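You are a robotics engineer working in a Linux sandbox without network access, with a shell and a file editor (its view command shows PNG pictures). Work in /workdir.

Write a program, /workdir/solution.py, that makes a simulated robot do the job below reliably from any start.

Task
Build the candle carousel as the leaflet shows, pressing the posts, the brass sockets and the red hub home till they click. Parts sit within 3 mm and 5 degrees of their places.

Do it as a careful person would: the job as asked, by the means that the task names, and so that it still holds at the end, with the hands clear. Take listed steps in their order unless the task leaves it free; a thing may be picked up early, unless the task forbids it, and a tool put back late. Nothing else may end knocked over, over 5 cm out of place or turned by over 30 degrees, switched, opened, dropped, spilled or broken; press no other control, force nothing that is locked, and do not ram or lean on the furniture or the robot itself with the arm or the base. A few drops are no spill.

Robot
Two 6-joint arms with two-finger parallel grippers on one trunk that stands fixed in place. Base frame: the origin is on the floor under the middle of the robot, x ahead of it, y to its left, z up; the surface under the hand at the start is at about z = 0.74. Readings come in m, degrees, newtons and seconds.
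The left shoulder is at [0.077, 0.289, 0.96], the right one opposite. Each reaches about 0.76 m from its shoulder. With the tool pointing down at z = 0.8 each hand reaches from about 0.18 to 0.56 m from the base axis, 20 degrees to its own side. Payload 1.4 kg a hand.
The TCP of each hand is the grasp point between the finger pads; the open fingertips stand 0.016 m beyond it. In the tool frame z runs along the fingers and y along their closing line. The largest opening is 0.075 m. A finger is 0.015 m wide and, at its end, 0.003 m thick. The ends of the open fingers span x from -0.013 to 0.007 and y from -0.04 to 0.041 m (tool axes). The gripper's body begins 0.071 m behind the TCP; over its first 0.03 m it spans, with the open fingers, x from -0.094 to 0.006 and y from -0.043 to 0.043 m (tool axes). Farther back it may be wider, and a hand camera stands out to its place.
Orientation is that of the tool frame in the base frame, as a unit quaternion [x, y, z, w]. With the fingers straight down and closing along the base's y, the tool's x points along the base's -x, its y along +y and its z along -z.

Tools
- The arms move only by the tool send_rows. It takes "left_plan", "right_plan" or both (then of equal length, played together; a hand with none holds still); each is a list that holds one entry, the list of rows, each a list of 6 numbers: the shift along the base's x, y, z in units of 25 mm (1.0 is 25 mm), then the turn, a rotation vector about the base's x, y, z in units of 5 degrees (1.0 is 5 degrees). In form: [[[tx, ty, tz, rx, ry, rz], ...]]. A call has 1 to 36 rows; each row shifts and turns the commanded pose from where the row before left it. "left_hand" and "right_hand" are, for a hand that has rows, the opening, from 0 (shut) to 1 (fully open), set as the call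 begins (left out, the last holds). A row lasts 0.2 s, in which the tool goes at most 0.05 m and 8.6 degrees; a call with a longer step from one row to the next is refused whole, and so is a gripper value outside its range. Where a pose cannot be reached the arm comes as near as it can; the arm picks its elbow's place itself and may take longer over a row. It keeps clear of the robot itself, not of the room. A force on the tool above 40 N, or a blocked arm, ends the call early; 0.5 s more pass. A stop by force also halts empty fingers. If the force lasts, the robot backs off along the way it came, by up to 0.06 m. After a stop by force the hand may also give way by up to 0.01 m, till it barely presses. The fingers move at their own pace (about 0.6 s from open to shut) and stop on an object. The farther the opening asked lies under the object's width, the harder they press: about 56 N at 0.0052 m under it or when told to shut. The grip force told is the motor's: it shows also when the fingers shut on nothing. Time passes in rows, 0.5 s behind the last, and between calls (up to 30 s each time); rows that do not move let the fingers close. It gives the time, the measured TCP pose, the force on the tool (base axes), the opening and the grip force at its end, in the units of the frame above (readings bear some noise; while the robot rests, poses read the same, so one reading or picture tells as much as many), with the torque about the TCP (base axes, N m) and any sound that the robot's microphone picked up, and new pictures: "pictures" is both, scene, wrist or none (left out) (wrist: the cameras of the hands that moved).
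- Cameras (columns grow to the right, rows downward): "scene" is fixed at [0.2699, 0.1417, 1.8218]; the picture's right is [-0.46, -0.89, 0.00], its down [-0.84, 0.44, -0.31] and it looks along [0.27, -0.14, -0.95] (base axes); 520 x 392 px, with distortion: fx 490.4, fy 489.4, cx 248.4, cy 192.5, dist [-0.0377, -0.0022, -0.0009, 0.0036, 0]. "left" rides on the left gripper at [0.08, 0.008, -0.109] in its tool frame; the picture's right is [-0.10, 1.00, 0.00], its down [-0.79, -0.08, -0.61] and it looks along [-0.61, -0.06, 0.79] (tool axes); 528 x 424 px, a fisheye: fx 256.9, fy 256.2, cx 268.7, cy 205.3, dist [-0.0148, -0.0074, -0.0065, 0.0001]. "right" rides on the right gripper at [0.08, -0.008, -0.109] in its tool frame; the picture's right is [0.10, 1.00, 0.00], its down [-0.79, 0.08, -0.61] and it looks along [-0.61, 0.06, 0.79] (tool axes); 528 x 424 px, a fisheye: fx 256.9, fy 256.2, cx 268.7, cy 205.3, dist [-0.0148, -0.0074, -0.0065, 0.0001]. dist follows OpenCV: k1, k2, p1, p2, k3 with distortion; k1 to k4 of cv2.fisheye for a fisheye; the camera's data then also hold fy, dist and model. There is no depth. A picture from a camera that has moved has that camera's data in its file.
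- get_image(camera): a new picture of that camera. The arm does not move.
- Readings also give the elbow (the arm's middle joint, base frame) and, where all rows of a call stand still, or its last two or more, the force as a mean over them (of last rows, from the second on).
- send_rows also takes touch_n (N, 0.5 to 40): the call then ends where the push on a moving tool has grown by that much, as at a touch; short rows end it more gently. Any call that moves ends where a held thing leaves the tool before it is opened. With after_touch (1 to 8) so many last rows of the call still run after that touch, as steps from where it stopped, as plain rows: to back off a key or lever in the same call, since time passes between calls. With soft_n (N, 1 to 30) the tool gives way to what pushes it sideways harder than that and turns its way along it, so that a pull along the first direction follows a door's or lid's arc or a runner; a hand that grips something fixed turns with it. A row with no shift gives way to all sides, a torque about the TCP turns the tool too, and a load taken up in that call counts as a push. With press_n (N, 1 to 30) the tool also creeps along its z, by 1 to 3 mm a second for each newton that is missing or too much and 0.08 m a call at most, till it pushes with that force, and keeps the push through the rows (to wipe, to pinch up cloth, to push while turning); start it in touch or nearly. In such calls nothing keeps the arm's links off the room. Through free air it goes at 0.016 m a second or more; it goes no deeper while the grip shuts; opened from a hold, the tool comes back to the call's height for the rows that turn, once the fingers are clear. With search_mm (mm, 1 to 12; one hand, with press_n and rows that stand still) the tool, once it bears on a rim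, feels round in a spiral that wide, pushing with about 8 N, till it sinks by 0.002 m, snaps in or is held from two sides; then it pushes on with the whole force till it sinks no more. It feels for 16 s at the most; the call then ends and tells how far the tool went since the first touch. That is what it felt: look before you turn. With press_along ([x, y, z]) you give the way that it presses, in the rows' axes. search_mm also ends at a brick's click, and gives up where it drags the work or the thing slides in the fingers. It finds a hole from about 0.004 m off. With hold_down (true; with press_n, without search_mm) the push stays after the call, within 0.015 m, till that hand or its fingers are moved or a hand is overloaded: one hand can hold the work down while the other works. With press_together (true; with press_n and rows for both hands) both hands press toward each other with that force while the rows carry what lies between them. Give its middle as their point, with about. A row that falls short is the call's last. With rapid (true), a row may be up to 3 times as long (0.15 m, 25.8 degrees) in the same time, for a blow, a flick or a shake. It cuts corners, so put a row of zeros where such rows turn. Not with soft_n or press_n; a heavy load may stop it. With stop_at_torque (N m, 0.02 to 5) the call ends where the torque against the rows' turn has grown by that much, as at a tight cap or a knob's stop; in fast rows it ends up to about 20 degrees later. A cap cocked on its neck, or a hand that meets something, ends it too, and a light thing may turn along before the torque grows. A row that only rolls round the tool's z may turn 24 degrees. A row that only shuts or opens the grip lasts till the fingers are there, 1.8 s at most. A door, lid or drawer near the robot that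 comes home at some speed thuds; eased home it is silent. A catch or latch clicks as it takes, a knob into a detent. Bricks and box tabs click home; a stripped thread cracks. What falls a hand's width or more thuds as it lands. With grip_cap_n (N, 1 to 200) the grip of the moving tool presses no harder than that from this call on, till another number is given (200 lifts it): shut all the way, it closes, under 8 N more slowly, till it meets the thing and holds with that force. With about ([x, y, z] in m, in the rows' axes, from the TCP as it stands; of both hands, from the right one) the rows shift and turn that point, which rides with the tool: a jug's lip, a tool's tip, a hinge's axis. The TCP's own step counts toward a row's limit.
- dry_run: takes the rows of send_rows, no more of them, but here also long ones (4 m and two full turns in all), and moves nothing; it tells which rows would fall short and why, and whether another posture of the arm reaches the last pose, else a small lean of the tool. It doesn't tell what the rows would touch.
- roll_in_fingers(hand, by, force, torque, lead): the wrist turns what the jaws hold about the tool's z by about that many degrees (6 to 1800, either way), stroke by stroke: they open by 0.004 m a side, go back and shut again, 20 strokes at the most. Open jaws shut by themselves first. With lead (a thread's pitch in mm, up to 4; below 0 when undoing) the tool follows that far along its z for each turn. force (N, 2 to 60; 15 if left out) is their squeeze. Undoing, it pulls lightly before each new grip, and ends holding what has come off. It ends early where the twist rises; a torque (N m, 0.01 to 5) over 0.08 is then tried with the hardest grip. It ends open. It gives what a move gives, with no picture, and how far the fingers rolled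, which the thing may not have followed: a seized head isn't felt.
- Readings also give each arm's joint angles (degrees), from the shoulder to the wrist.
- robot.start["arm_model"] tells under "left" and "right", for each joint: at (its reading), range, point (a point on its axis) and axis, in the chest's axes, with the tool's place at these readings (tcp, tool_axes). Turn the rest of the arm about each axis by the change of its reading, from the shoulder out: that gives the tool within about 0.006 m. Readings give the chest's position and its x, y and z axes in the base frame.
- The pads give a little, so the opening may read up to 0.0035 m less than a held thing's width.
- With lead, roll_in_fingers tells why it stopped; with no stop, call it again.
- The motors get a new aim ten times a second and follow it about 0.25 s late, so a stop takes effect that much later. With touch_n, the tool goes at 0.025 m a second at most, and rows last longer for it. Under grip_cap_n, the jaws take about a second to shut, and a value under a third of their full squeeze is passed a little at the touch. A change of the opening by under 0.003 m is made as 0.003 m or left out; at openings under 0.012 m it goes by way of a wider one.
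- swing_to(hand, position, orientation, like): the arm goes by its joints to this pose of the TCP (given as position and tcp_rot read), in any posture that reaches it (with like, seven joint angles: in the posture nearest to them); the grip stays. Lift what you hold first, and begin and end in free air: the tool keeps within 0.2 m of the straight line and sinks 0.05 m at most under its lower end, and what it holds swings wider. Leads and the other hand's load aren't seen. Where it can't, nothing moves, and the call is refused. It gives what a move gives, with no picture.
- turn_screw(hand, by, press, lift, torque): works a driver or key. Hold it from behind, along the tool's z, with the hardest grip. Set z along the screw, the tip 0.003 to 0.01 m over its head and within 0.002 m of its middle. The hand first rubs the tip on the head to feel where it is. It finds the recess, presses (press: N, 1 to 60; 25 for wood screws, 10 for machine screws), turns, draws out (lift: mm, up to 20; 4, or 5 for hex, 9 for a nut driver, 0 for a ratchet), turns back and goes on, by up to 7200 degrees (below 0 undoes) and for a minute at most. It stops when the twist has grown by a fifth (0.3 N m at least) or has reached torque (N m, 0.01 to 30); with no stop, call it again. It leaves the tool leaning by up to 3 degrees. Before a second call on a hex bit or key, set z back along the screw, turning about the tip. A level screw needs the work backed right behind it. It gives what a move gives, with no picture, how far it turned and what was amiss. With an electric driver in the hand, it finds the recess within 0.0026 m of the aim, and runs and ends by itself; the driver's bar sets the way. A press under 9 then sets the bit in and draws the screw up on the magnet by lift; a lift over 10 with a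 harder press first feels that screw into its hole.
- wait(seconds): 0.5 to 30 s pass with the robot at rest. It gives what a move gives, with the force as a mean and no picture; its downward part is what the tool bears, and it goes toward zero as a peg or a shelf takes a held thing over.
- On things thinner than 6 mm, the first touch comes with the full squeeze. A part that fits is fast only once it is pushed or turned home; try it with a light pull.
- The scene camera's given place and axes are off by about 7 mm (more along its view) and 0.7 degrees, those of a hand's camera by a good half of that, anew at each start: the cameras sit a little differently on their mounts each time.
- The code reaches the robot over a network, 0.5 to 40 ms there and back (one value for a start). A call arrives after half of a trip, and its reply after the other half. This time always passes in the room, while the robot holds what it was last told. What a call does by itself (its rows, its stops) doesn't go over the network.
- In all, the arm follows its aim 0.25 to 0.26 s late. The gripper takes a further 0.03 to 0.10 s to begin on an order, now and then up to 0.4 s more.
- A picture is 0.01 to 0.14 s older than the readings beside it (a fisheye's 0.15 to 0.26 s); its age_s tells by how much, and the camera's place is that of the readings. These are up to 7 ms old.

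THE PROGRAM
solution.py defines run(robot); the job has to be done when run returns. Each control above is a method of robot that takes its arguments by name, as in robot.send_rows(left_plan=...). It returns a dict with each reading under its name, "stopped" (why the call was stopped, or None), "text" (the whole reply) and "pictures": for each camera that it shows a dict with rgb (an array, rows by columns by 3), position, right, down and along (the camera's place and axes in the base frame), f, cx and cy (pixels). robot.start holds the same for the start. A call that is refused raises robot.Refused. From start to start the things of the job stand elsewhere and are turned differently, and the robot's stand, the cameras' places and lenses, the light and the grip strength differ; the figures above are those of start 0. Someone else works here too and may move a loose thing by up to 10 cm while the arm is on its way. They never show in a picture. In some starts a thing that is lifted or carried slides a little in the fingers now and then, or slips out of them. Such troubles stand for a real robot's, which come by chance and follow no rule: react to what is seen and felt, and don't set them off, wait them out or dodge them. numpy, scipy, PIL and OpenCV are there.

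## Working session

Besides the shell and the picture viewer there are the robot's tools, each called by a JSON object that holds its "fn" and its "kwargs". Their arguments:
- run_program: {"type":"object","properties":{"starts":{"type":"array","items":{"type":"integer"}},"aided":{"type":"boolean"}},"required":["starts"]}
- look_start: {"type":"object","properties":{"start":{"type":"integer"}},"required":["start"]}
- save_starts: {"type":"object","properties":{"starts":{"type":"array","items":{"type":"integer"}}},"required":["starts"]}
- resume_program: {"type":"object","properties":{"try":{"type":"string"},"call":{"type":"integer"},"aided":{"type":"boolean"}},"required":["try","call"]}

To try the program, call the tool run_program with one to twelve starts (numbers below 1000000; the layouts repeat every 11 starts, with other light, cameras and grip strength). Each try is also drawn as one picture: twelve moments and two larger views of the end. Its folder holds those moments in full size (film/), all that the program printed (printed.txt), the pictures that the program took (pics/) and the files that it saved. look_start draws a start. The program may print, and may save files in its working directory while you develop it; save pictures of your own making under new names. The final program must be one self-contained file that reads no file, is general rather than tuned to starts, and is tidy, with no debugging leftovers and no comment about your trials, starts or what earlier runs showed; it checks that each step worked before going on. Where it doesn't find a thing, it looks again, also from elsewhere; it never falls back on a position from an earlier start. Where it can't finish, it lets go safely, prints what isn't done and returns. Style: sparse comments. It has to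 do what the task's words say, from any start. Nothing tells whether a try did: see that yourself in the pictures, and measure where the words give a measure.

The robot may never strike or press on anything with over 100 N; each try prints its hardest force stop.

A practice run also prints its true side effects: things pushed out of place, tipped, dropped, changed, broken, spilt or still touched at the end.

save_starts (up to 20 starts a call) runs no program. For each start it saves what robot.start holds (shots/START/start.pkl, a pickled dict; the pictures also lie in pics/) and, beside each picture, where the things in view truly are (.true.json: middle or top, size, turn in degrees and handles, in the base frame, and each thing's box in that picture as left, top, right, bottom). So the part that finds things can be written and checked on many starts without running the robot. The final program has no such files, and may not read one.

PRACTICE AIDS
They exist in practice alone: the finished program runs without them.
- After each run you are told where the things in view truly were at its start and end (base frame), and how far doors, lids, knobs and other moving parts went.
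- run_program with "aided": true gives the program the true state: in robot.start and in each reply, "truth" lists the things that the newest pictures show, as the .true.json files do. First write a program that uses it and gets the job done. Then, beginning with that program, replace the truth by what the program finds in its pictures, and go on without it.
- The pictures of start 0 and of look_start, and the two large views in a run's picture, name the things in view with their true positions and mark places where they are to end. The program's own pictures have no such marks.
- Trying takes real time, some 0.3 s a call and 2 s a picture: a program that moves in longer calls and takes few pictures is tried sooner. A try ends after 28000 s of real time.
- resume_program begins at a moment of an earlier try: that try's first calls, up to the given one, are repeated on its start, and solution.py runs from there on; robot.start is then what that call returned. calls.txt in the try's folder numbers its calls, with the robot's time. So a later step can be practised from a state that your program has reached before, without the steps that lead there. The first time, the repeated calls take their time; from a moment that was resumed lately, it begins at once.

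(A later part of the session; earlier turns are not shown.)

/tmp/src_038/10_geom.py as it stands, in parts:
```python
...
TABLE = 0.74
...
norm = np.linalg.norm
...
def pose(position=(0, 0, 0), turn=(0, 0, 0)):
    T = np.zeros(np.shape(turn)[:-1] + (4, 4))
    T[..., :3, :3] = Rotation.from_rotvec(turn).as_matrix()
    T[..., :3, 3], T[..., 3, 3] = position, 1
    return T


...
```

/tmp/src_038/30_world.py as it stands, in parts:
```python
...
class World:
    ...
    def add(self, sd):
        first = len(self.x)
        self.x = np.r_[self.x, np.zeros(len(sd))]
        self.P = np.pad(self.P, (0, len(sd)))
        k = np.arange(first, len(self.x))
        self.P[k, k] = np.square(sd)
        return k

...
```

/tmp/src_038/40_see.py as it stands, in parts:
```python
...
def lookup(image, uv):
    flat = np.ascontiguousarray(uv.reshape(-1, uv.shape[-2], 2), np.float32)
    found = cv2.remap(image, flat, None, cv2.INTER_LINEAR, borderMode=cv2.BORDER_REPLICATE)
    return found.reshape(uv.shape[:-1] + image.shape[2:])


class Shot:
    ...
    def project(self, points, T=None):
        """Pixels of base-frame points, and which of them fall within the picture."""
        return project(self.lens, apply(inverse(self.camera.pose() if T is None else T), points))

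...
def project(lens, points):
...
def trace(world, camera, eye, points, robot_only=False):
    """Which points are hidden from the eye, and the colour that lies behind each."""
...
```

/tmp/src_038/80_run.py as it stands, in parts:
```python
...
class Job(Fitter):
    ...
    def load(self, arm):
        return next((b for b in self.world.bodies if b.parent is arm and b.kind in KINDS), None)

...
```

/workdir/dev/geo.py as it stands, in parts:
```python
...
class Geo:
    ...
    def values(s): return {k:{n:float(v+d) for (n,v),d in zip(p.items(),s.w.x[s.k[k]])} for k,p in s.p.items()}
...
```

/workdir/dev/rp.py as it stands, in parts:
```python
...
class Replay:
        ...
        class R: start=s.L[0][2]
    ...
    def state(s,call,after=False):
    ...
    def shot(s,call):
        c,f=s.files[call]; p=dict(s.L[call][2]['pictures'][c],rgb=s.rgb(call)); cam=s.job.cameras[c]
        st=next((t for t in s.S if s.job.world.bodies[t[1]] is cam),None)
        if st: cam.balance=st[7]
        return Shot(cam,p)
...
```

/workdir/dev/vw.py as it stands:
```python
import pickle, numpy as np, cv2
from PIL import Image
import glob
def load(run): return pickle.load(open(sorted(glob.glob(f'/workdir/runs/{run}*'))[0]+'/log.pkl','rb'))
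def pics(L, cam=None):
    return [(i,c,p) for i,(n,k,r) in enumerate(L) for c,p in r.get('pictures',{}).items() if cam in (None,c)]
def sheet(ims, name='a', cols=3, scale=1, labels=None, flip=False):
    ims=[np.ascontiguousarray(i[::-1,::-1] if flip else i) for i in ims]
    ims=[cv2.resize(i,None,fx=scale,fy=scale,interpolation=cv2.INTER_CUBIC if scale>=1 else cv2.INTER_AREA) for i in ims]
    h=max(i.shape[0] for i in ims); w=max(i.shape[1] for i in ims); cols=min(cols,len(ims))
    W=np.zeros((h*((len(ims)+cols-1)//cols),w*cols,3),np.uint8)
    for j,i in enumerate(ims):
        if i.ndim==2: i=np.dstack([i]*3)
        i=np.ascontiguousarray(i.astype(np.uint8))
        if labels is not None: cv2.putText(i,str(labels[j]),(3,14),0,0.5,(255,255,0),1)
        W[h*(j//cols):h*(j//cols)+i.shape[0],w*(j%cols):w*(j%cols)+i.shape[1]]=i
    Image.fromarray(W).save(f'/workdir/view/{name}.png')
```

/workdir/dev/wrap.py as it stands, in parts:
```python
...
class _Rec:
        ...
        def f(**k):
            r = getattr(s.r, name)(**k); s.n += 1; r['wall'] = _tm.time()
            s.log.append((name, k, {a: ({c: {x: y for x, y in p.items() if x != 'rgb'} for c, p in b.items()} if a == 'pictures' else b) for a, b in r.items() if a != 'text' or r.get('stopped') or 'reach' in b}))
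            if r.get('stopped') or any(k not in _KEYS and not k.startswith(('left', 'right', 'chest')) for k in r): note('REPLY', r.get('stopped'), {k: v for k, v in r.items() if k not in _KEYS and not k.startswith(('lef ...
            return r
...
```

View /workdir/runs/038_start102/film.png

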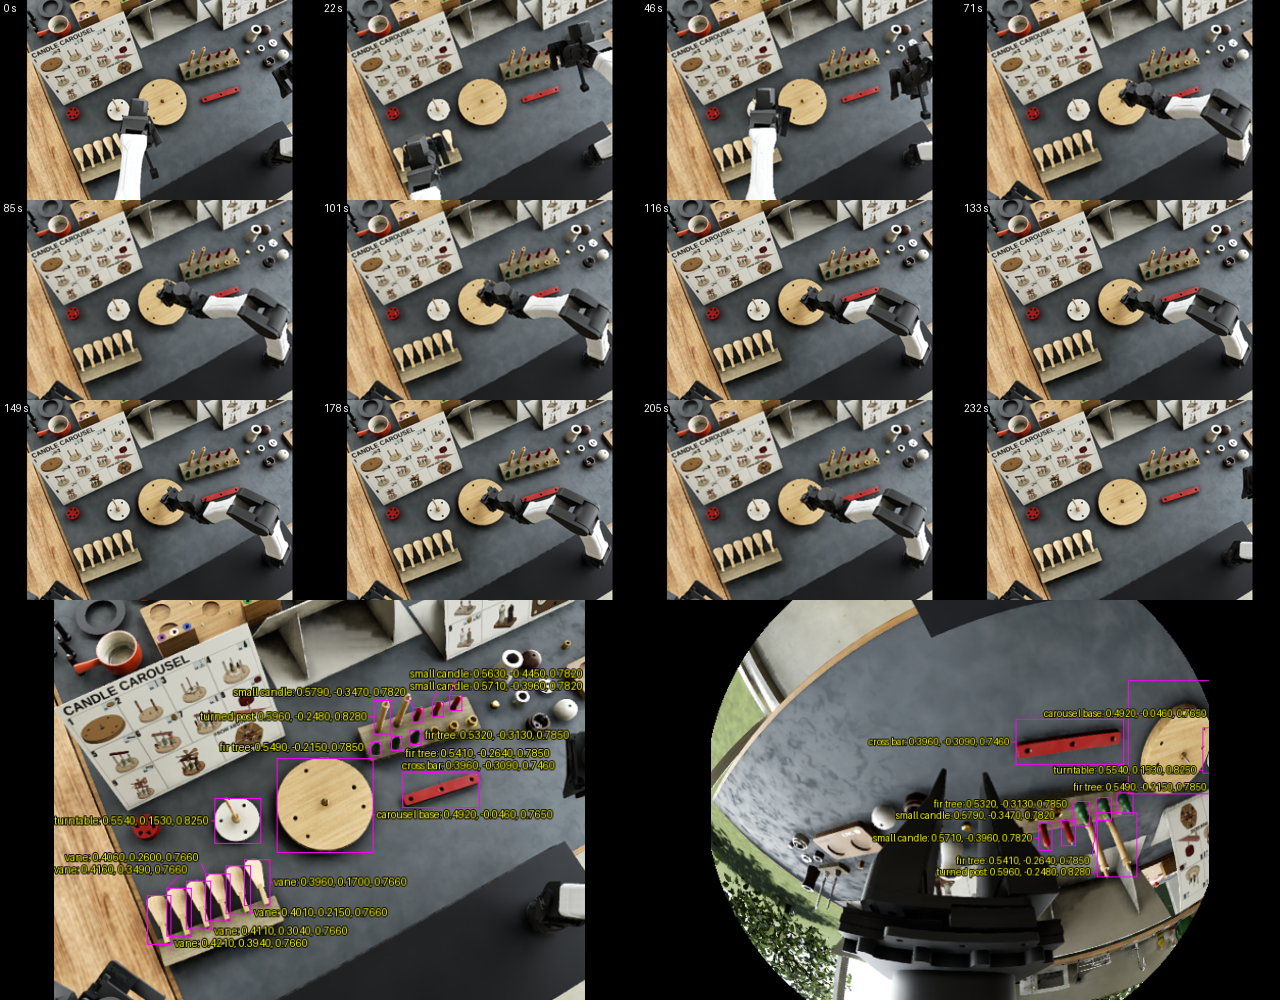

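```bash
cd /workdir/dev; export OMP_NUM_THREADS=1; python3 v1.py 038_start102 3,24,29,33 1.2 2; cat ../src/40_see.py
```

```text
# ---------------------------------------------------------------- seeing

def lookup(image, uv):
    flat = np.ascontiguousarray(uv.reshape(-1, uv.shape[-2], 2), np.float32)
    found = cv2.remap(image, flat, None, cv2.INTER_LINEAR, borderMode=cv2.BORDER_REPLICATE)
    return found.reshape(uv.shape[:-1] + image.shape[2:])


class Shot:
    """A picture, its colour maps, and the matching of known shapes against it."""

    def __init__(self, camera, picture):
        self.camera, self.world, self.lens = camera, camera.world, picture
        self.height, self.width = picture['rgb'].shape[:2]
        rgb = cv2.GaussianBlur(picture['rgb'].astype(np.float32), (0, 0), 0.6)
        if not hasattr(camera, 'balance'):
            camera.balance = self.white_balance(rgb)
        rgb *= camera.balance
        logs = np.log(rgb + 15)
        grey = rgb.mean(2)
        bleached = 1 + 1.5 * ramp(grey, 170, 235)
        a, b = (logs[..., 0] - logs[..., 1]) * bleached, (logs[..., 1] - logs[..., 2]) * bleached
        closed = cv2.morphologyEx(rgb[..., 0], cv2.MORPH_CLOSE, np.ones((25, 25), np.uint8))
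        self.maps = {
            'wood': (ramp(a + b, 0.06, 0.25) * ramp(b - 0.45 * a, -0.06, 0.03) * ramp(a, -0.08, -0.01)
                     * ramp(grey, 15, 40)),
            'brass': ramp(a + b, 0.35, 0.8) * ramp(b - 0.6 * a, -0.05, 0.1),
            'red': ramp(a - 1.6 * np.maximum(b, 0), 0.04, 0.22),
            'green': ramp(-a, 0.1, 0.25) * ramp(b, -0.05, 0.05),
            'white': ramp(rgb.min(2), 90, 150) * ramp(np.abs(a + b) / bleached, 0.35, 0.2),
            'hole': ramp(1 - rgb[..., 0] / (closed + 1), 0.12, 0.5),
        }
        glare = 0.7 * ramp(picture['rgb'].min(2).astype(np.float32), 215, 240)
        for name in ('wood', 'brass'):
            self.maps[name] = np.maximum(self.maps[name], glare)
        self.maps['rim'] = self.maps['wood']
        self.dark = ramp(rgb.max(2), 45, 20)
        self.tones = np.dstack([grey, 1.2 * (rgb[..., 0] - rgb[..., 1]), 1.2 * (rgb[..., 1] - rgb[..., 2])])

    def white_balance(self, rgb):
        """Gains that give the bare table top its usual bluish grey."""
        x, y = np.meshgrid(np.linspace(0.25, 0.6, 40), np.linspace(-0.5, 0.35, 80))
        uv, seen = self.project(np.c_[x.ravel(), y.ravel(), np.full(x.size, TABLE)])
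        colours = lookup(rgb, uv)[seen]
        colours = colours[(np.ptp(colours, axis=1) < 0.4 * colours.max(1)) & (abs(colours.mean(1) - 100) < 45)]
        if len(colours) < 100:
            return np.ones(3, np.float32)
        gains = np.array([0.93, 1, 1.08]) / np.median(colours / colours[:, 1:2], axis=0)
        return np.clip(gains ** 0.8, 0.85, 1.18).astype(np.float32)

    def still(self):
        """Fixes the camera where it is, so that the picture can still be used when the arm has moved on."""
        self.camera = Body(self.world, 'still', nominal=self.camera.pose())
        return self

    def project(self, points, T=None):
        """Pixels of base-frame points, and which of them fall within the picture."""
        return project(self.lens, apply(inverse(self.camera.pose() if T is None else T), points))

    def outline(self, bodies, spacing=3.0):
        """Samples along the visible outlines: where each lies and how it moves with the state."""
        T = self.camera.pose()
        eye, rows = T[:3, 3], []
        for index, body in enumerate(bodies):
            B = body.pose()
            local_eye = apply(inverse(B), eye)
            for solid in body.solids:
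                k = solid.outline(local_eye)
                if solid.colour is None or not k.any():
                    continue
                a, b, out = apply(B, solid.a[k]), apply(B, solid.b[k]), (solid.n0[k] + solid.n1[k]) @ B[:3, :3].T
                lengths = norm(unit(a - eye) - unit(b - eye), axis=1) * self.lens['f']
                step = np.clip(lengths.sum() / 120, spacing * (0.6 if solid.colour == 'hole' else 1), 3 * spacing)
                lengths /= np.where(norm((a + b) / 2 - self.world.focus, axis=1) < 0.016, 0.4 * spacing, step)
                ends = np.cumsum(lengths)
                at = np.arange(0.5, ends[-1])
                e = np.searchsorted(ends, at)
                points = b[e] + (a[e] - b[e]) * ((ends[e] - at) / lengths[e])[:, None]
                across = unit(np.cross(b[e] - a[e], points - eye))
                across *= np.sign((across * out[e]).sum(1))[:, None]
                rows.append((points, across, unit(b[e] - a[e]), np.full(len(e), index), np.full(len(e), solid.colour)))
        if not rows:
            return None
        points, across, along, owner, colour = (np.concatenate(r) for r in zip(*rows))
        uv, seen = self.project(points, T)
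        hidden, behind = trace(self.world, self.camera, eye, points + across * 0.7 * MM)
        k = seen & ~hidden
        if k.sum() < 6:
            return None
        points, across, along, owner, colour, uv = points[k], across[k], along[k], owner[k], colour[k], uv[k]
        rate = np.stack([self.project(points + d, T)[0] - uv for d in np.eye(3) * 1e-5], -1) / 1e-5
        tangent = unit((rate @ along[..., None])[..., 0])
        normal = tangent[:, ::-1] * [1, -1]
        normal *= np.sign((normal * (rate @ across[..., None])[..., 0]).sum(1))[:, None]
        per_twist = np.concatenate([rate, np.cross(points[:, None], rate)], -1)
        camera = self.camera.jacobian()
        J = np.zeros((len(uv), 2, len(self.world.x)))
        for index, body in enumerate(bodies):
            J[owner == index] = per_twist[owner == index] @ (body.jacobian() - camera)
        return dict(points=points, uv=uv, normal=normal, J=J, owner=owner, colour=colour, plain=behind[k] == colour)

    def colour_at(self, colour, uv):
        """For each sample (the last axis but one of uv), how well its own colour shows there."""
        found = np.zeros(uv.shape[:-1], np.float32)
        for name in np.unique(colour):
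            found[..., colour == name] = lookup(self.maps[name], uv[..., colour == name, :])
        return found

    def search(self, o, L):
        """Tries many states that the filter deems possible; gives the one whose outlines fit the colours best."""
        k = np.flatnonzero(~o['plain'])
        k = k[::len(k) // 250 + 1]
        if len(k) < 6:
            return np.zeros(L.shape[1])
        moves = (o['J'][k] @ L).reshape(2 * len(k), -1)
        squares, V = np.linalg.eigh(moves.T @ moves / len(k))
        n = min(int((squares > 0.6).sum()), 9)
        if n == 0:
            return np.zeros(L.shape[1])
        V, reach = V[:, -n:].T, np.sqrt(squares[-1])
        moves = V @ moves.T
        uv, normal, colour = o['uv'][k], o['normal'][k], o['colour'][k]
        mean, shape = np.zeros(n), np.eye(n) * 1.4
        for count, gap in ((1500, 0.5), (500, 0.3), (400, 0.15), (300, 0.1), (300, 0.0)):
            y = mean + RANDOM.standard_normal((count, n)) @ shape.T * RANDOM.uniform(0.3, 1.2, (count, 1))
            at = uv + (y @ moves).reshape(count, -1, 2)
            gap = np.clip(gap * reach, 1.2, 6)
            inside = self.colour_at(colour, at - normal * min(gap, 2.5))
            outside = self.colour_at(colour, at + normal * gap)
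            score = (inside * (1.2 - outside)).mean(1) * 40 - 0.5 * (y ** 2).sum(1)
            best = y[np.argsort(-score)[:20]]
            mean = best[:5].mean(0)
            shape = np.linalg.cholesky((best - mean).T @ (best - mean) / 12 + 0.1 * shape @ shape.T)
        return best[0] @ V

    def edges(self, o):
        """Candidate edges along each sample's normal: their offsets in pixels and their merits."""
        s = np.arange(-8, 8.1, 0.5)
        line = o['uv'] + o['normal'] * s[:, None, None]
        tangent = o['normal'][:, ::-1] * [0.7, -0.7]
        tones = (lookup(self.tones, line + tangent) + lookup(self.tones, line - tangent)) / 2
        own = self.colour_at(o['colour'], line)
        step = norm(tones[2:] - tones[:-2], axis=2)
        low, middle, high = step[3:-5], step[4:-4], step[5:-3]
        offsets = s[5:-5, None] + 0.25 * (high - low) / np.maximum(2 * middle - low - high, 1e-6)
        inside, outside = np.maximum(own[1:-9], own[2:-8]), np.minimum(own[9:-1], own[10:])
        inside = np.maximum(inside, 0.5 * lookup(self.dark, line[1:-9]))
        strength = ramp(middle / (tones[5:-5, :, 0] + 40), 0.015, 0.12)
        merit = strength * (0.1 + 0.9 * inside) * np.where(o['plain'], 0.4, 1 - 0.75 * outside)
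        darker = tones[3:-7, :, 0] < tones[7:-3, :, 0]
        merit *= (middle >= low) & (middle > high) & (darker | (o['colour'] != 'hole'))
        return np.where(merit > 0, offsets, 0), merit

    def match(self, bodies):
        """Fits the bodies' outlines and updates the filter. Gives (share found, samples) for each body."""
        world = self.world
        prior = world.x.copy()
        values, vectors = np.linalg.eigh(world.P)
        L = vectors[:, values > 1e-14] * np.sqrt(values[values > 1e-14])
        o = self.outline(bodies)
        if o is None:
            return [(0.0, 0)] * len(bodies)
        y = self.search(o, L)
        for widths in ((2.0, 1.5, 1.2), (1.2, 0.9, 0.8, 0.8)):
            world.x = prior + L @ y
            o = self.outline(bodies)
            if o is None:
                world.x = prior
                return [(0.0, 0)] * len(bodies)
            offsets, merit = self.edges(o)
            H = (o['normal'][:, None] @ o['J'])[:, 0] @ L
            # Blur and shading swell and shift each outline by a fraction of a pixel.
            swell = 0.4 * (o['colour'][:, None] == np.unique(o['colour']))
            owners = o['owner'][:, None] == np.arange(len(bodies))
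            H = np.hstack([H, swell, 0.2 * owners * o['normal'][:, :1], 0.2 * owners * o['normal'][:, 1:]])
            z = start = np.r_[y, np.zeros(H.shape[1] - len(y))]
            for width in widths:
                near = merit * np.exp(-0.5 * ((offsets - H @ (z - start)) / width) ** 2)
                weight = near.sum(0) / (near.sum(0) + 0.08)
                seen = (near * offsets).sum(0) / (near.sum(0) + 1e-12)
                A = np.eye(len(z)) + H.T @ (H * weight[:, None])
                z = np.linalg.solve(A, H.T @ (weight * (seen + H @ start)))
            y = z[:L.shape[1]]
        world.x = prior + L @ y
        world.P = L @ np.linalg.inv(A)[:len(y), :len(y)] @ L.T
        self.surprise = norm(y)
        inner = o['uv'] - o['normal'] * np.array([1.5, 3])[:, None, None]
        good = weight * (0.3 + 0.7 * ramp(self.colour_at(o['colour'], inner).max(0), 0.1, 0.5))
        shaded = lookup(self.dark, inner).min(0) * (o['colour'] != 'hole')
        counts = (np.where(o['plain'], 0.3, 1) * (1 - 0.9 * shaded))[:, None] * owners
        self.last = o, weight, seen, H @ (z - start)
        return list(zip(good @ counts / (counts.sum(0) + 1e-9), counts.sum(0)))

    def candidates(self, body, resting, region, yaws):
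        """Likely poses of a body that rests on a level face, by the footprints of its colours."""
        cell, half = 3 * MM, 60
        x, y = np.meshgrid(np.arange(region[0] - 0.16, region[1] + 0.16, cell),
                           np.arange(region[2] - 0.16, region[3] + 0.16, cell))
        layers = {}
        for part in body.group():
            T = resting @ inverse(body.pose()) @ part.pose()
            for solid in part.solids:
                if solid.colour not in (None, 'hole'):
                    corners = apply(T, np.vstack([solid.a, solid.b]))
                    hull = cv2.convexHull((corners[:, :2] / cell * 16).astype(np.int32))
                    colour = solid.colour.replace('rim', 'wood' if T[2, 2] < 0.9 else 'white')
                    footprint, heights = layers.setdefault(colour, (np.zeros((2 * half + 1,) * 2, np.uint8), []))
                    cv2.fillConvexPoly(footprint, hull + 16 * half, 1, shift=4)
                    heights.append((corners[:, 2].mean(), cv2.contourArea(hull) + 1))
        scores, total = np.zeros((len(yaws),) + x.shape, np.float32), 0
        with left_out(body):
            floor = ground(self.world, np.c_[x.ravel(), y.ravel(), np.zeros(x.size)])
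            for colour, (footprint, heights) in layers.items():
                heights, areas = np.transpose(heights)
                shown = self.evidence(colour, (floor + UP * (heights @ areas / areas.sum())).reshape(x.shape + (3,)))
                away = cv2.distanceTransform(1 - footprint, cv2.DIST_L2, 3)
                ring = (away > 2) & (away < 7)
                kernel = (footprint / footprint.sum() - ring / ring.sum()).astype(np.float32)
                share = footprint.sum() ** 0.3
                total += share
                for i, yaw in enumerate(yaws):
                    turned = cv2.warpAffine(kernel, cv2.getRotationMatrix2D((half, half), -yaw, 1), kernel.shape)
                    scores[i] += share * cv2.filter2D(shown, -1, turned, borderType=cv2.BORDER_CONSTANT)
        best = scores.max(0) * ((x > region[0]) & (x < region[1]) & (y > region[2]) & (y < region[3]))
        found = []
        for _ in range(3):
            i, j = np.unravel_index(best.argmax(), best.shape)
            here = scores[:, max(i - 1, 0):i + 2, max(j - 1, 0):j + 2].max((1, 2)) / total * (best[i, j] > 0)
            while here.max() > max(0.7 * best[i, j] / total, 0.1):
                yaw = yaws[here.argmax()] * DEG
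                found.append((here.max(), pose(floor[i * x.shape[1] + j], UP * yaw) @ resting))
                here[np.abs(wrap(np.array(yaws) * DEG - yaw)) < 40 * DEG] = 0
            best[np.hypot(x - x[i, j], y - y[i, j]) < 0.025] = 0
        return found

    def evidence(self, colour, grid):
        """How much the picture speaks for an unknown thing of this colour at each point of a grid."""
        uv, seen = self.project(grid)
        hidden, behind = (a.reshape(seen.shape) for a in
                          trace(self.world, self.camera, self.camera.pose()[:3, 3], grid.reshape(-1, 3)))
        tones = np.clip(lookup(self.tones, uv) + [0, 60, 60], 0, 255).astype(np.uint8)
        usual = cv2.medianBlur(tones, 21).astype(np.float32)
        odd = ramp(norm(tones - usual, axis=2) / (usual[..., 0] + 40), 0.04, 0.22)
        shown = lookup(self.maps[colour], uv)
        alike = (behind == colour) | (behind == 'wood') & (colour == 'brass')
        return (np.where(alike, odd * (0.5 + 0.5 * shown) - 0.25, shown - 0.4) * (seen & ~hidden)).astype(np.float32)

    def best_turn(self, body, period):
        """The turn about a body's axis that best explains its holes and riders, and its score."""
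        spots = np.array([(0, 0, 0), (2, 0, 0), (-2, 0, 0), (0, 2, 0), (0, -2, 0)]) * MM
        to_body, marks, colours = inverse(body.pose()), [], []
        riders = [b for b in body.group() if b.parent is body and b.known]
        holes = [(body, s) for s in body.solids if s.colour == 'hole']
        for part, solid in holes + [(b, b.solids[1]) for b in riders if b.kind in ('tree', 'vane')]:
            middle = apply(to_body @ part.pose(), solid.middle)
            if part is not body or all(norm(b.local()[:2, 3] - middle[:2]) > 5 * MM for b in riders):
                marks += list(middle + spots)
                colours += [solid.colour] * len(spots)
        turns = np.arange(-period // 2, period // 2)
        points = np.concatenate([apply(body.pose() @ place(yaw=t), np.array(marks)) for t in turns])
        uv, seen = self.project(points)
        seen &= ~trace(self.world, self.camera, self.camera.pose()[:3, 3], points, robot_only=True)[0]
        shown = self.colour_at(np.array(colours), uv.reshape(len(turns), -1, 2))
        scores = np.where(seen.reshape(shown.shape), shown, 0.15).mean(1)
        best = (scores - 0.0004 * np.abs(turns)).argmax()
        return turns[best], scores[best]


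def project(lens, points):
    x, y, z = np.moveaxis(points, -1, 0)
    k = lens['dist']
    if lens['model'] == 'fisheye':
        radius = np.hypot(x, y) + 1e-12
        angle = np.arctan2(radius, z)
        t = np.minimum(angle, 1.3) ** 2
        scale = angle * (1 + t * (k[0] + t * (k[1] + t * (k[2] + t * k[3])))) / radius
        u, v, seen = x * scale, y * scale, angle < 1.02
    else:
        x, y = x / np.maximum(z, 0.01), y / np.maximum(z, 0.01)
        t = np.minimum(x * x + y * y, 1)
        scale = 1 + t * (k[0] + t * (k[1] + t * k[4]))
        u = x * scale + 2 * k[2] * x * y + k[3] * (t + 2 * x * x)
        v = y * scale + 2 * k[3] * x * y + k[2] * (t + 2 * y * y)
        seen = z > 0
    u, v = u * lens['f'] + lens['cx'], v * lens['fy'] + lens['cy']
    height, width = lens['rgb'].shape[:2]
    return np.stack([u, v], -1), seen & (u > 4) & (v > 4) & (u < width - 5) & (v < height - 5)


def ground(world, points):
    """The points under these on the table top, or on the flat things that stand on it."""
    points = points * [1, 1, 0] + UP * TABLE
    for body in world.bodies:
        if body.kind in ('tray', 'rack', 'base', 'turntable') and body.present() and body.pose()[2, 2] > 0.99:
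            T, solid = body.pose(), body.solids[body.kind == 'turntable']
            top = apply(T, UP * solid.high[2])[2]
            over = solid.distance(apply(inverse(T), points) * [1, 1, 0] + UP * solid.middle[2]) < 0
            points[over, 2] = np.maximum(points[over, 2], top)
    return points


def trace(world, camera, eye, points, robot_only=False):
    """Which points are hidden from the eye, and the colour that lies behind each."""
    distances = norm(points - eye, axis=1)
    rays = (points - eye) / distances[:, None]
    first, behind = np.full(len(points), np.inf), np.full(len(points), '', 'U8')
    for body in world.bodies:
        robot = body.kind in ('hand', 'finger')
        if not body.solids or not body.present() or (camera.kind == 'still' if robot else robot_only):
            continue
        T = body.pose()
        local_eye, local_rays = (eye - T[:3, 3]) @ T[:3, :3], rays @ T[:3, :3]
        for solid in body.solids[:2] if body is camera.parent else body.solids:
            to_middle = solid.middle - local_eye
            passing = to_middle @ to_middle - np.maximum(local_rays @ to_middle, 0) ** 2
            k = np.flatnonzero(passing < (solid.size + 3 * MM) ** 2)
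            if solid.hides and len(k):
                depth = solid.hit(local_eye, local_rays[k], 1.5 * MM if robot else 0)
                nearer = depth < first[k]
                first[k[nearer]], behind[k[nearer]] = depth[nearer], solid.colour or ''
        if body.kind == 'hand' and body is not camera.parent:
            middles, radii = body.links(body.true_joints())
            along = rays @ (middles - eye).T
            inside = (along > 0) & (norm(middles - eye, axis=1) ** 2 - along ** 2 < radii ** 2)
            first = np.minimum(first, np.where(inside, along, np.inf).min(1))
    return first < distances - 2.5 * MM, behind
```

View /workdir/view/a.png

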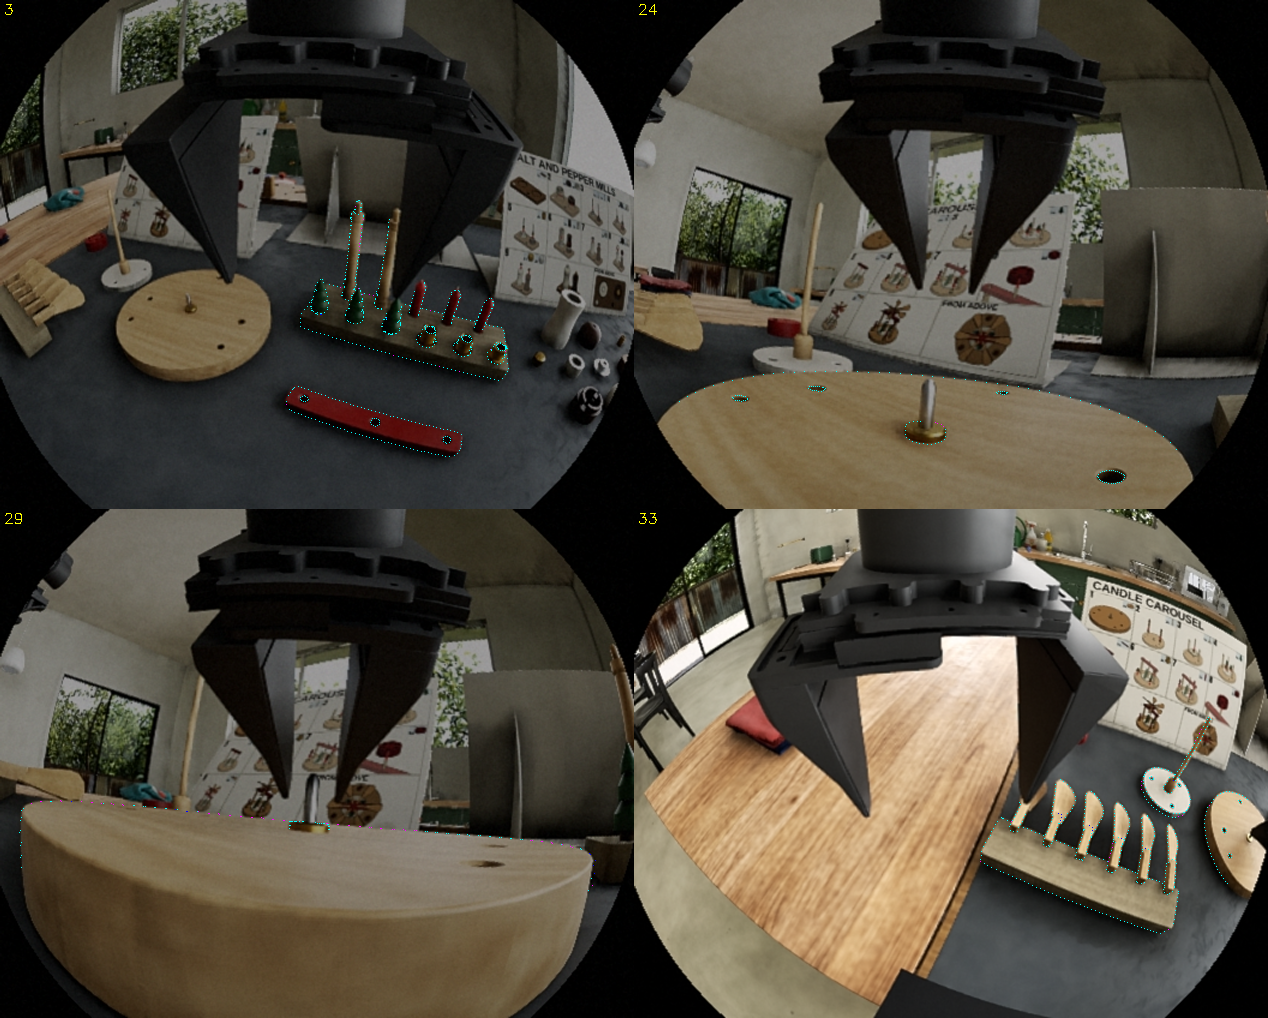

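```bash
cd /workdir/dev; python3 - <<'E'
import pickle,glob,numpy as np
np.set_printoptions(precision=2,suppress=True)
for d in sorted(glob.glob('/workdir/runs/03[68]*')):
    try: c=pickle.load(open(d+'/ck.pkl','rb'))
    except Exception: continue
    c=list(c.values())[0]; print(d[-12:],c['balance'])
E
ls ../runs/038_start102/pics | head -12; cat rp.py | head -40
```

```text
/036_start82 {'scene': None, 'left': array([1.01, 1.  , 1.  ], dtype=float32), 'right': array([0.98, 1.  , 1.03], dtype=float32)}
/036_start83 {'scene': None, 'left': array([0.95, 1.  , 1.03], dtype=float32), 'right': array([0.99, 1.  , 1.01], dtype=float32)}
/036_start85 {'scene': None, 'left': array([1.03, 1.  , 0.98], dtype=float32), 'right': array([1.03, 1.  , 0.99], dtype=float32)}
/036_start86 {'scene': None, 'left': array([0.96, 1.  , 1.03], dtype=float32), 'right': array([1.  , 1.  , 1.02], dtype=float32)}
/036_start87 {'scene': None, 'left': array([0.97, 1.  , 1.04], dtype=float32), 'right': array([0.97, 1.  , 1.01], dtype=float32)}
/036_start88 {'scene': None, 'left': array([0.98, 1.  , 1.05], dtype=float32), 'right': array([1.  , 1.  , 1.03], dtype=float32)}
/036_start89 {'scene': None, 'left': array([0.96, 1.  , 1.04], dtype=float32), 'right': array([0.99, 1.  , 1.01], dtype=float32)}
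/036_start90 {'scene': None, 'left': array([0.99, 1.  , 1.04], dtype=float32), 'right': array([0.99, 1.  , 1.04], dtype=float32)}
/036_start91 {'scene': None, 'left': array([0.94, 1.  , 1.07], dtype=float32), 'right': array([0.98, 1.  , 1.04], dtype=float32)}
/036_start92 {'scene': None, 'left': array([0.99, 1.  , 1.03], dtype=float32), 'right': array([0.98, 1.  , 1.04], dtype=float32)}
/036_start93 {'scene': None, 'left': array([0.98, 1.  , 1.07], dtype=float32), 'right': array([1.03, 1.  , 0.99], dtype=float32)}
/036_start94 {'scene': None, 'left': array([0.98, 1.  , 1.04], dtype=float32), 'right': array([1.08, 1.  , 0.97], dtype=float32)}
038_start100 {'scene': None, 'left': array([1.  , 1.  , 1.04], dtype=float32), 'right': array([1.  , 1.  , 1.02], dtype=float32)}
038_start101 {'scene': None, 'left': array([0.96, 1.  , 1.03], dtype=float32), 'right': array([0.97, 1.  , 1.03], dtype=float32)}
038_start102 {'scene': array([1.  , 1.  , 1.03], dtype=float32), 'left': array([0.97, 1.  , 1.06], dtype=float32), 'right': array([0.86, 1.  , 1.18], dtype=float32)}
038_start103 {'scene': None, 'left': array([1.  , 1.  , 1.03], dtype=float32), 'right': array([1., 1., 1.], dtype=float32)}
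038_start104 {'scene': None, 'left': array([0.96, 1.  , 1.06], dtype=float32), 'right': array([0.98, 1.  , 1.05], dtype=float32)}
038_start105 {'scene': None, 'left': array([0.97, 1.  , 1.04], dtype=float32), 'right': array([1.06, 1.  , 1.01], dtype=float32)}
038_start106 {'scene': None, 'left': array([1.  , 1.  , 1.03], dtype=float32), 'right': array([1.02, 1.  , 1.01], dtype=float32)}
038_start107 {'scene': None, 'left': array([0.97, 1.  , 1.05], dtype=float32), 'right': array([1.  , 1.  , 1.03], dtype=float32)}
038_start108 {'scene': None, 'left': array([1.01, 1.  , 0.99], dtype=float32), 'right': array([1.01, 1.  , 0.99], dtype=float32)}
038_start109 {'scene': None, 'left': array([0.94, 1.  , 1.06], dtype=float32), 'right': array([1.  , 1.  , 1.03], dtype=float32)}
038_start110 {'scene': None, 'left': array([0.91, 1.  , 1.07], dtype=float32), 'right': array([1.02, 1.  , 1.  ], dtype=float32)}
038_start111 {'scene': None, 'left': array([0.98, 1.  , 1.  ], dtype=float32), 'right': array([1.05, 1.  , 0.97], dtype=float32)}
000_left.json
000_left.png
000_right.json
000_right.png
000_scene.json
000_scene.png
004_right.json
004_right.png
007_left.json
007_left.png
010_right.json
010_right.png
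from lib import *
class Replay:
    def __init__(s,run):
        run=sorted(glob.glob(f'/workdir/runs/{run}*'))[0].split('/')[-1]
        s.run=run; s.L=load(run); s.S=pickle.load(open(f'/workdir/runs/{run}/state.pkl','rb')); s.snap=pickle.load(open(f'/workdir/runs/{run}/snap.pkl','rb'))
        fs=[f for f in sorted(glob.glob(f'/workdir/runs/{run}/pics/*.png'),key=lambda f:int(f.split('/')[-1].split('_')[0])) if not f.split('/')[-1].startswith('000')]
        s.files={}
        fs=fs[::-1]
        for i,(n,k,r) in list(enumerate(s.L))[:0:-1]:
            for c in r.get('pictures',{}):
                f=next((f for f in fs if f.endswith(c+'.png')),None)
                if f: fs.remove(f); s.files[i]=(c,f)
        class R: start=s.L[0][2]
        s.job=Job(R)
    def rgb(s,call): return np.array(Image.open(s.files[call][1]).convert('RGB'))
    def state(s,call,after=False):
        st=[t for t in s.S if t[0]<=call][-1] if after else next(t for t in s.S if t[0]>=call)
        n,cam,bodies,x,P,B,H,bal=st[:8]; W=s.job.world; W.focus=st[8] if len(st)>8 else np.zeros(3)
        if after: H=next(t for t in s.S if t[0]>=call)[6]
        W.x=(st[9] if after and len(st)>9 else x).copy(); W.P=None if P is None else P.astype(float)
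        if len(B)==len(W.bodies)-1:
            B=[(None if p is None else p+(p>=10),nom,kn) for p,nom,kn in B]; B.insert(10,(None,np.eye(4),True)); bodies=[i+(i>=10) for i in bodies]
        for b,(p,nom,kn) in zip(W.bodies,B): b.parent=None if p is None else W.bodies[p]; b.nominal=nom; b.known=kn
        for h,(q,play,w) in zip([b for b in W.bodies if b.kind=='hand'],H): h.q,h.play,h.width=q,play,w; h.fingers[0].nominal=pose((0,-w/2,0)); h.fingers[1].nominal=pose((0,w/2,0))
        return [W.bodies[i] for i in bodies]
    def shot(s,call):
        c,f=s.files[call]; p=dict(s.L[call][2]['pictures'][c],rgb=s.rgb(call)); cam=s.job.cameras[c]
        st=next((t for t in s.S if s.job.world.bodies[t[1]] is cam),None)
        if st: cam.balance=st[7]
        return Shot(cam,p)
    def fitted(s,call,scale=1,last=True):
        im=cv2.resize(s.rgb(call),None,fx=scale,fy=scale,interpolation=cv2.INTER_CUBIC)
        for n,cam,label,uv,wt,plain in s.snap:
            if n==call:
                for u,a,pl in zip(uv,wt,plain):
                    cv2.circle(im,tuple(int(v) for v in np.round((u+0.5)*scale-0.5)),1 if scale>2 else 0,(0,255,255) if a>0.5 else (0,0,255) if pl else (255,0,255),-1)
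        return im
```

```bash
cd /workdir/dev; export OMP_NUM_THREADS=1; cat lib.py; ls ../shots | wc -l; cat > t63.py <<'E'
# table colour in the first pictures of each camera
from rp import *
import sys
np.set_printoptions(precision=2,suppress=True,linewidth=200)
seen=set(); rows=[]
for d in sorted(glob.glob('/workdir/runs/03*'))[::-1]:
    st=d.split('start')[-1]
    if st in seen or not st.isdigit(): continue
    try: R=Replay(d.split('/')[-1])
    except Exception as e: continue
    if R.L[1][0]=='': continue
    seen.add(st)
    for cam in ('left','right','scene'):
        calls=[i for i,(c,f) in sorted(R.files.items()) if c==cam]
        if not calls: continue
        try: R.state(calls[0]); sh=R.shot(calls[0])
        except Exception as e: continue
        rgb=cv2.GaussianBlur(sh.lens['rgb'].astype(np.float32),(0,0),0.6)
        x, y = np.meshgrid(np.linspace(0.25, 0.6, 40), np.linspace(-0.5, 0.35, 80)); P=np.c_[x.ravel(), y.ravel(), np.full(x.size, TABLE)]
        uv, ok = sh.project(P); ok&=~trace(sh.world,sh.camera,sh.camera.pose()[:3,3],P,True)[0]
        c=lookup(rgb,uv)[ok]; rows.append((st,cam,c,sh.camera.balance))
pickle.dump(rows,open('/tmp/tc.pkl','wb')); print(len(rows))
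E
python3 t63.py
```

```text
import glob, pickle, sys, os
sys.path.insert(0,'/workdir/dev')
from vw import *
for f in sorted(glob.glob('/workdir/src/[0-9]*.py')): exec(compile(open(f).read(),f,'exec'))
np.set_printoptions(precision=2,suppress=True,linewidth=190)
def overlay(shot,bodies,scale=2,rgb=None,wire=False):
    im=cv2.resize(shot.lens['rgb'],None,fx=scale,fy=scale,interpolation=cv2.INTER_CUBIC) if rgb is None else rgb
    P=lambda u:tuple(int(v) for v in np.round((np.array(u)+0.5)*scale-0.5))
    if wire:
        for b in bodies:
            for s in b.solids:
                k=s.outline(apply(inverse(b.pose()),shot.camera.pose()[:3,3]))
                for a,c in zip(s.a[k],s.b[k]):
                    uv,ok=shot.project(apply(b.pose(),np.linspace(a,c,8)))
                    for i in range(7):
                        if ok[i] and ok[i+1]: cv2.line(im,P(uv[i]),P(uv[i+1]),(0,255,255),1)
        return im
    o=shot.outline(bodies)
    if o is None: return im
    off,m=shot.edges(o); w=(m*np.exp(-0.5*(off/0.9)**2)).sum(0)
    for u,a,pl in zip(o['uv'],w,o['plain']):
        cv2.circle(im,P(u),1 if scale>2 else 0,(0,255,255) if a>0.1 else (0,0,255) if pl else (255,0,255),-1)
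    return im
def truth(r,name): return [t for t in r.get('truth',[]) if name in t['name']]
31
144
```

```bash
cd /workdir/dev; export OMP_NUM_THREADS=1; cat > /tmp/a.py <<'E'
import pickle,numpy as np
np.set_printoptions(precision=2,suppress=True,linewidth=200)
rows=pickle.load(open('/tmp/tc.pkl','rb')); out=[]
for st,cam,c,bal in rows:
    bluish=c[:,2]>0.95*c[:,0]
    low=(np.ptp(c,axis=1)<0.4*c.max(1))
    k=low&bluish
    g=np.median(c[k].mean(1)); n=k&(abs(np.log(c.mean(1)/g+1e-6))<0.25)
    r=np.median(c[n]/c[n][:,1:2],axis=0)
    out.append((g,st,cam,len(c),low.mean(),n.mean(),np.percentile(c[k].mean(1),[25,75]),(np.array([0.93,1,1.08])/r)**0.8,bal))
for cam in ('left','right','scene'):
    o=sorted(x for x in out if x[2]==cam); print(cam,np.array([x[0] for x in o]).round())
    for x in o[:4]+o[-2:]: print('  %.0f'%x[0],x[1],x[3],'%.2f %.2f'%x[4:6],*x[6:])
print('diff', sorted(((np.abs(x[7]-x[8]).max().round(3),x[1],x[2]) for x in out),reverse=True)[:8])
E
python3 /tmp/a.py
```

```text
numpy/_core/fromnumeric.py:3860: RuntimeWarning: Mean of empty slice.
  return _methods._mean(a, axis=axis, dtype=dtype,
numpy/_core/_methods.py:144: RuntimeWarning: invalid value encountered in divide
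  ret = ret.dtype.type(ret / rcount)
numpy/_core/_methods.py:136: RuntimeWarning: invalid value encountered in divide
  ret = um.true_divide(
Traceback (most recent call last):
  File "/tmp/a.py", line 10, in <module>
    out.append((g,st,cam,len(c),low.mean(),n.mean(),np.percentile(c[k].mean(1),[25,75]),(np.array([0.93,1,1.08])/r)**0.8,bal))
                                                    ~~~~~~~~~~~~~^^^^^^^^^^^^^^^^^^^^^^
IndexError: index -1 is out of bounds for axis 0 with size 0
```

```bash
cd /workdir/dev; export OMP_NUM_THREADS=1; cat > /tmp/a.py <<'E'
import pickle,numpy as np
np.set_printoptions(precision=2,suppress=True,linewidth=200)
rows=pickle.load(open('/tmp/tc.pkl','rb')); out=[]
for st,cam,c,bal in rows:
    if len(c)<100: print('few',st,cam,len(c)); continue
    c=c[::3]; L=np.log(c+1); f=np.c_[L[:,1]/0.3,(L[:,[0,2]]-L[:,1:2])/0.05]
    near=np.linalg.norm(f[:,None]-f,axis=2)<1; n=near[near.sum(1).argmax()]
    m=np.median(c[n],0)
    out.append((m.mean(),st,cam,len(c),n.mean(),m,(np.array([0.93,1,1.08])/(m/m[1]))**0.8,bal))
for cam in ('left','right','scene'):
    o=sorted(x for x in out if x[2]==cam); print(cam,np.array([x[0] for x in o]).round(), 'share',min(x[4] for x in o))
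    for x in o[:4]+o[-2:]: print('  %.0f'%x[0],x[1],x[3],'%.2f'%x[4],*x[5:])
for x in sorted(out,key=lambda x:-np.abs(x[6]-x[7]).max())[:8]: print('  %.0f'%x[0],x[1],x[2],x[3],'%.2f'%x[4],*x[5:])
E
python3 /tmp/a.py
```

```text
left [ 64.  80.  80.  81.  89.  95.  98.  99. 108. 110. 111. 112. 112. 112. 113. 114. 114. 114. 115. 116. 116. 118. 119. 121. 121. 123. 123. 124. 125. 125. 125. 125. 126. 126. 127. 130. 133. 133. 133.
 134. 136. 138. 138. 140. 144. 146. 147. 155.] share 0.17678958785249457
  64 83 918 0.19 [61.63 63.47 66.2 ] [0.97 1.   1.03] [0.95 1.   1.03]
  80 86 919 0.24 [76.37 79.23 83.51] [0.97 1.   1.02] [0.96 1.   1.03]
  80 75 924 0.23 [75.53 80.46 85.26] [0.99 1.   1.02] [0.98 1.   1.02]
  81 107 917 0.28 [77.67 81.51 82.73] [0.98 1.   1.05] [0.97 1.   1.05]
  147 110 922 0.18 [150.98 145.05 143.93] [0.91 1.   1.07] [0.91 1.   1.07]
  155 66 921 0.19 [142.15 157.24 166.48] [1.02 1.   1.02] [1.02 1.   1.02]
right [ 42.  56.  69.  71.  72.  73.  73.  74.  76.  77.  77.  78.  78.  78.  80.  80.  80.  80.  80.  81.  81.  81.  82.  84.  84.  85.  86.  88.  88.  89.  90.  90.  90.  91.  92.  93.  93.  95.  95.
  96.  97.  97.  97.  99. 100. 105. 109. 112.] share 0.3294736842105263
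  42 102 942 0.37 [38.73 42.15 44.07] [1.01 1.   1.03] [0.86 1.   1.18]
  56 73 950 0.33 [51.32 56.2  59.79] [1.01 1.   1.01] [0.94 1.   1.11]
  69 93 947 0.42 [62.   69.62 76.68] [1.04 1.   0.98] [1.03 1.   0.99]
  71 74 952 0.42 [68.09 70.02 73.46] [0.96 1.   1.02] [0.96 1.   1.03]
  109 79 939 0.51 [101.61 110.12 115.79] [1.01 1.   1.02] [1.   1.   1.02]
  112 110 951 0.38 [101.51 112.66 122.03] [1.03 1.   1.  ] [1.02 1.   1.  ]
scene [ 74.  77.  78.  82.  82.  83.  83.  84.  85.  85.  87.  87.  87.  88.  88.  89.  90.  90.  93.  94.  94.  95.  95.  96.  96.  96.  96.  97.  98.  98.  98.  98.  98.  98. 101. 104. 105. 106. 106.
 108. 108. 110. 112. 112. 113. 117. 118. 201.] share 0.3230293663060278
  74 84 801 0.55 [69.44 73.19 79.11] [0.98 1.   1.  ] [0.97 1.   1.01]
  77 88 725 0.47 [70.34 75.81 85.14] [1.   1.   0.97] [1.   1.   0.97]
  78 65 739 0.54 [69.8  79.04 86.09] [1.04 1.   0.99] [1.04 1.   1.  ]
  82 105 716 0.48 [77.66 82.43 85.19] [0.99 1.   1.04] [0.98 1.   1.04]
  118 96 733 0.51 [114.59 119.54 120.27] [0.98 1.   1.06] [0.97 1.   1.07]
  201 104 1066 0.38 [198.07 201.65 202.89] [0.96 1.   1.06] [0.97 1.   1.06]
  42 102 right 942 0.37 [38.73 42.15 44.07] [1.01 1.   1.03] [0.86 1.   1.18]
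  56 73 right 950 0.33 [51.32 56.2  59.79] [1.01 1.   1.01] [0.94 1.   1.11]
  87 59 scene 633 0.45 [80.81 87.88 93.73] [1.01 1.   1.01] [1.01 1.   1.03]
  73 85 right 954 0.38 [64.55 73.37 80.85] [1.05 1.   0.98] [1.03 1.   0.99]
  112 69 left 912 0.21 [101.56 112.65 122.14] [1.03 1.   1.  ] [1.03 1.   1.01]
  98 91 scene 687 0.50 [ 93.44  98.53 101.33] [0.98 1.   1.04] [0.98 1.   1.06]
  93 94 scene 647 0.32 [88.15 93.92 96.57] [0.99 1.   1.04] [0.99 1.   1.06]
  201 104 scene 1066 0.38 [198.07 201.65 202.89] [0.96 1.   1.06] [0.97 1.   1.06]
```

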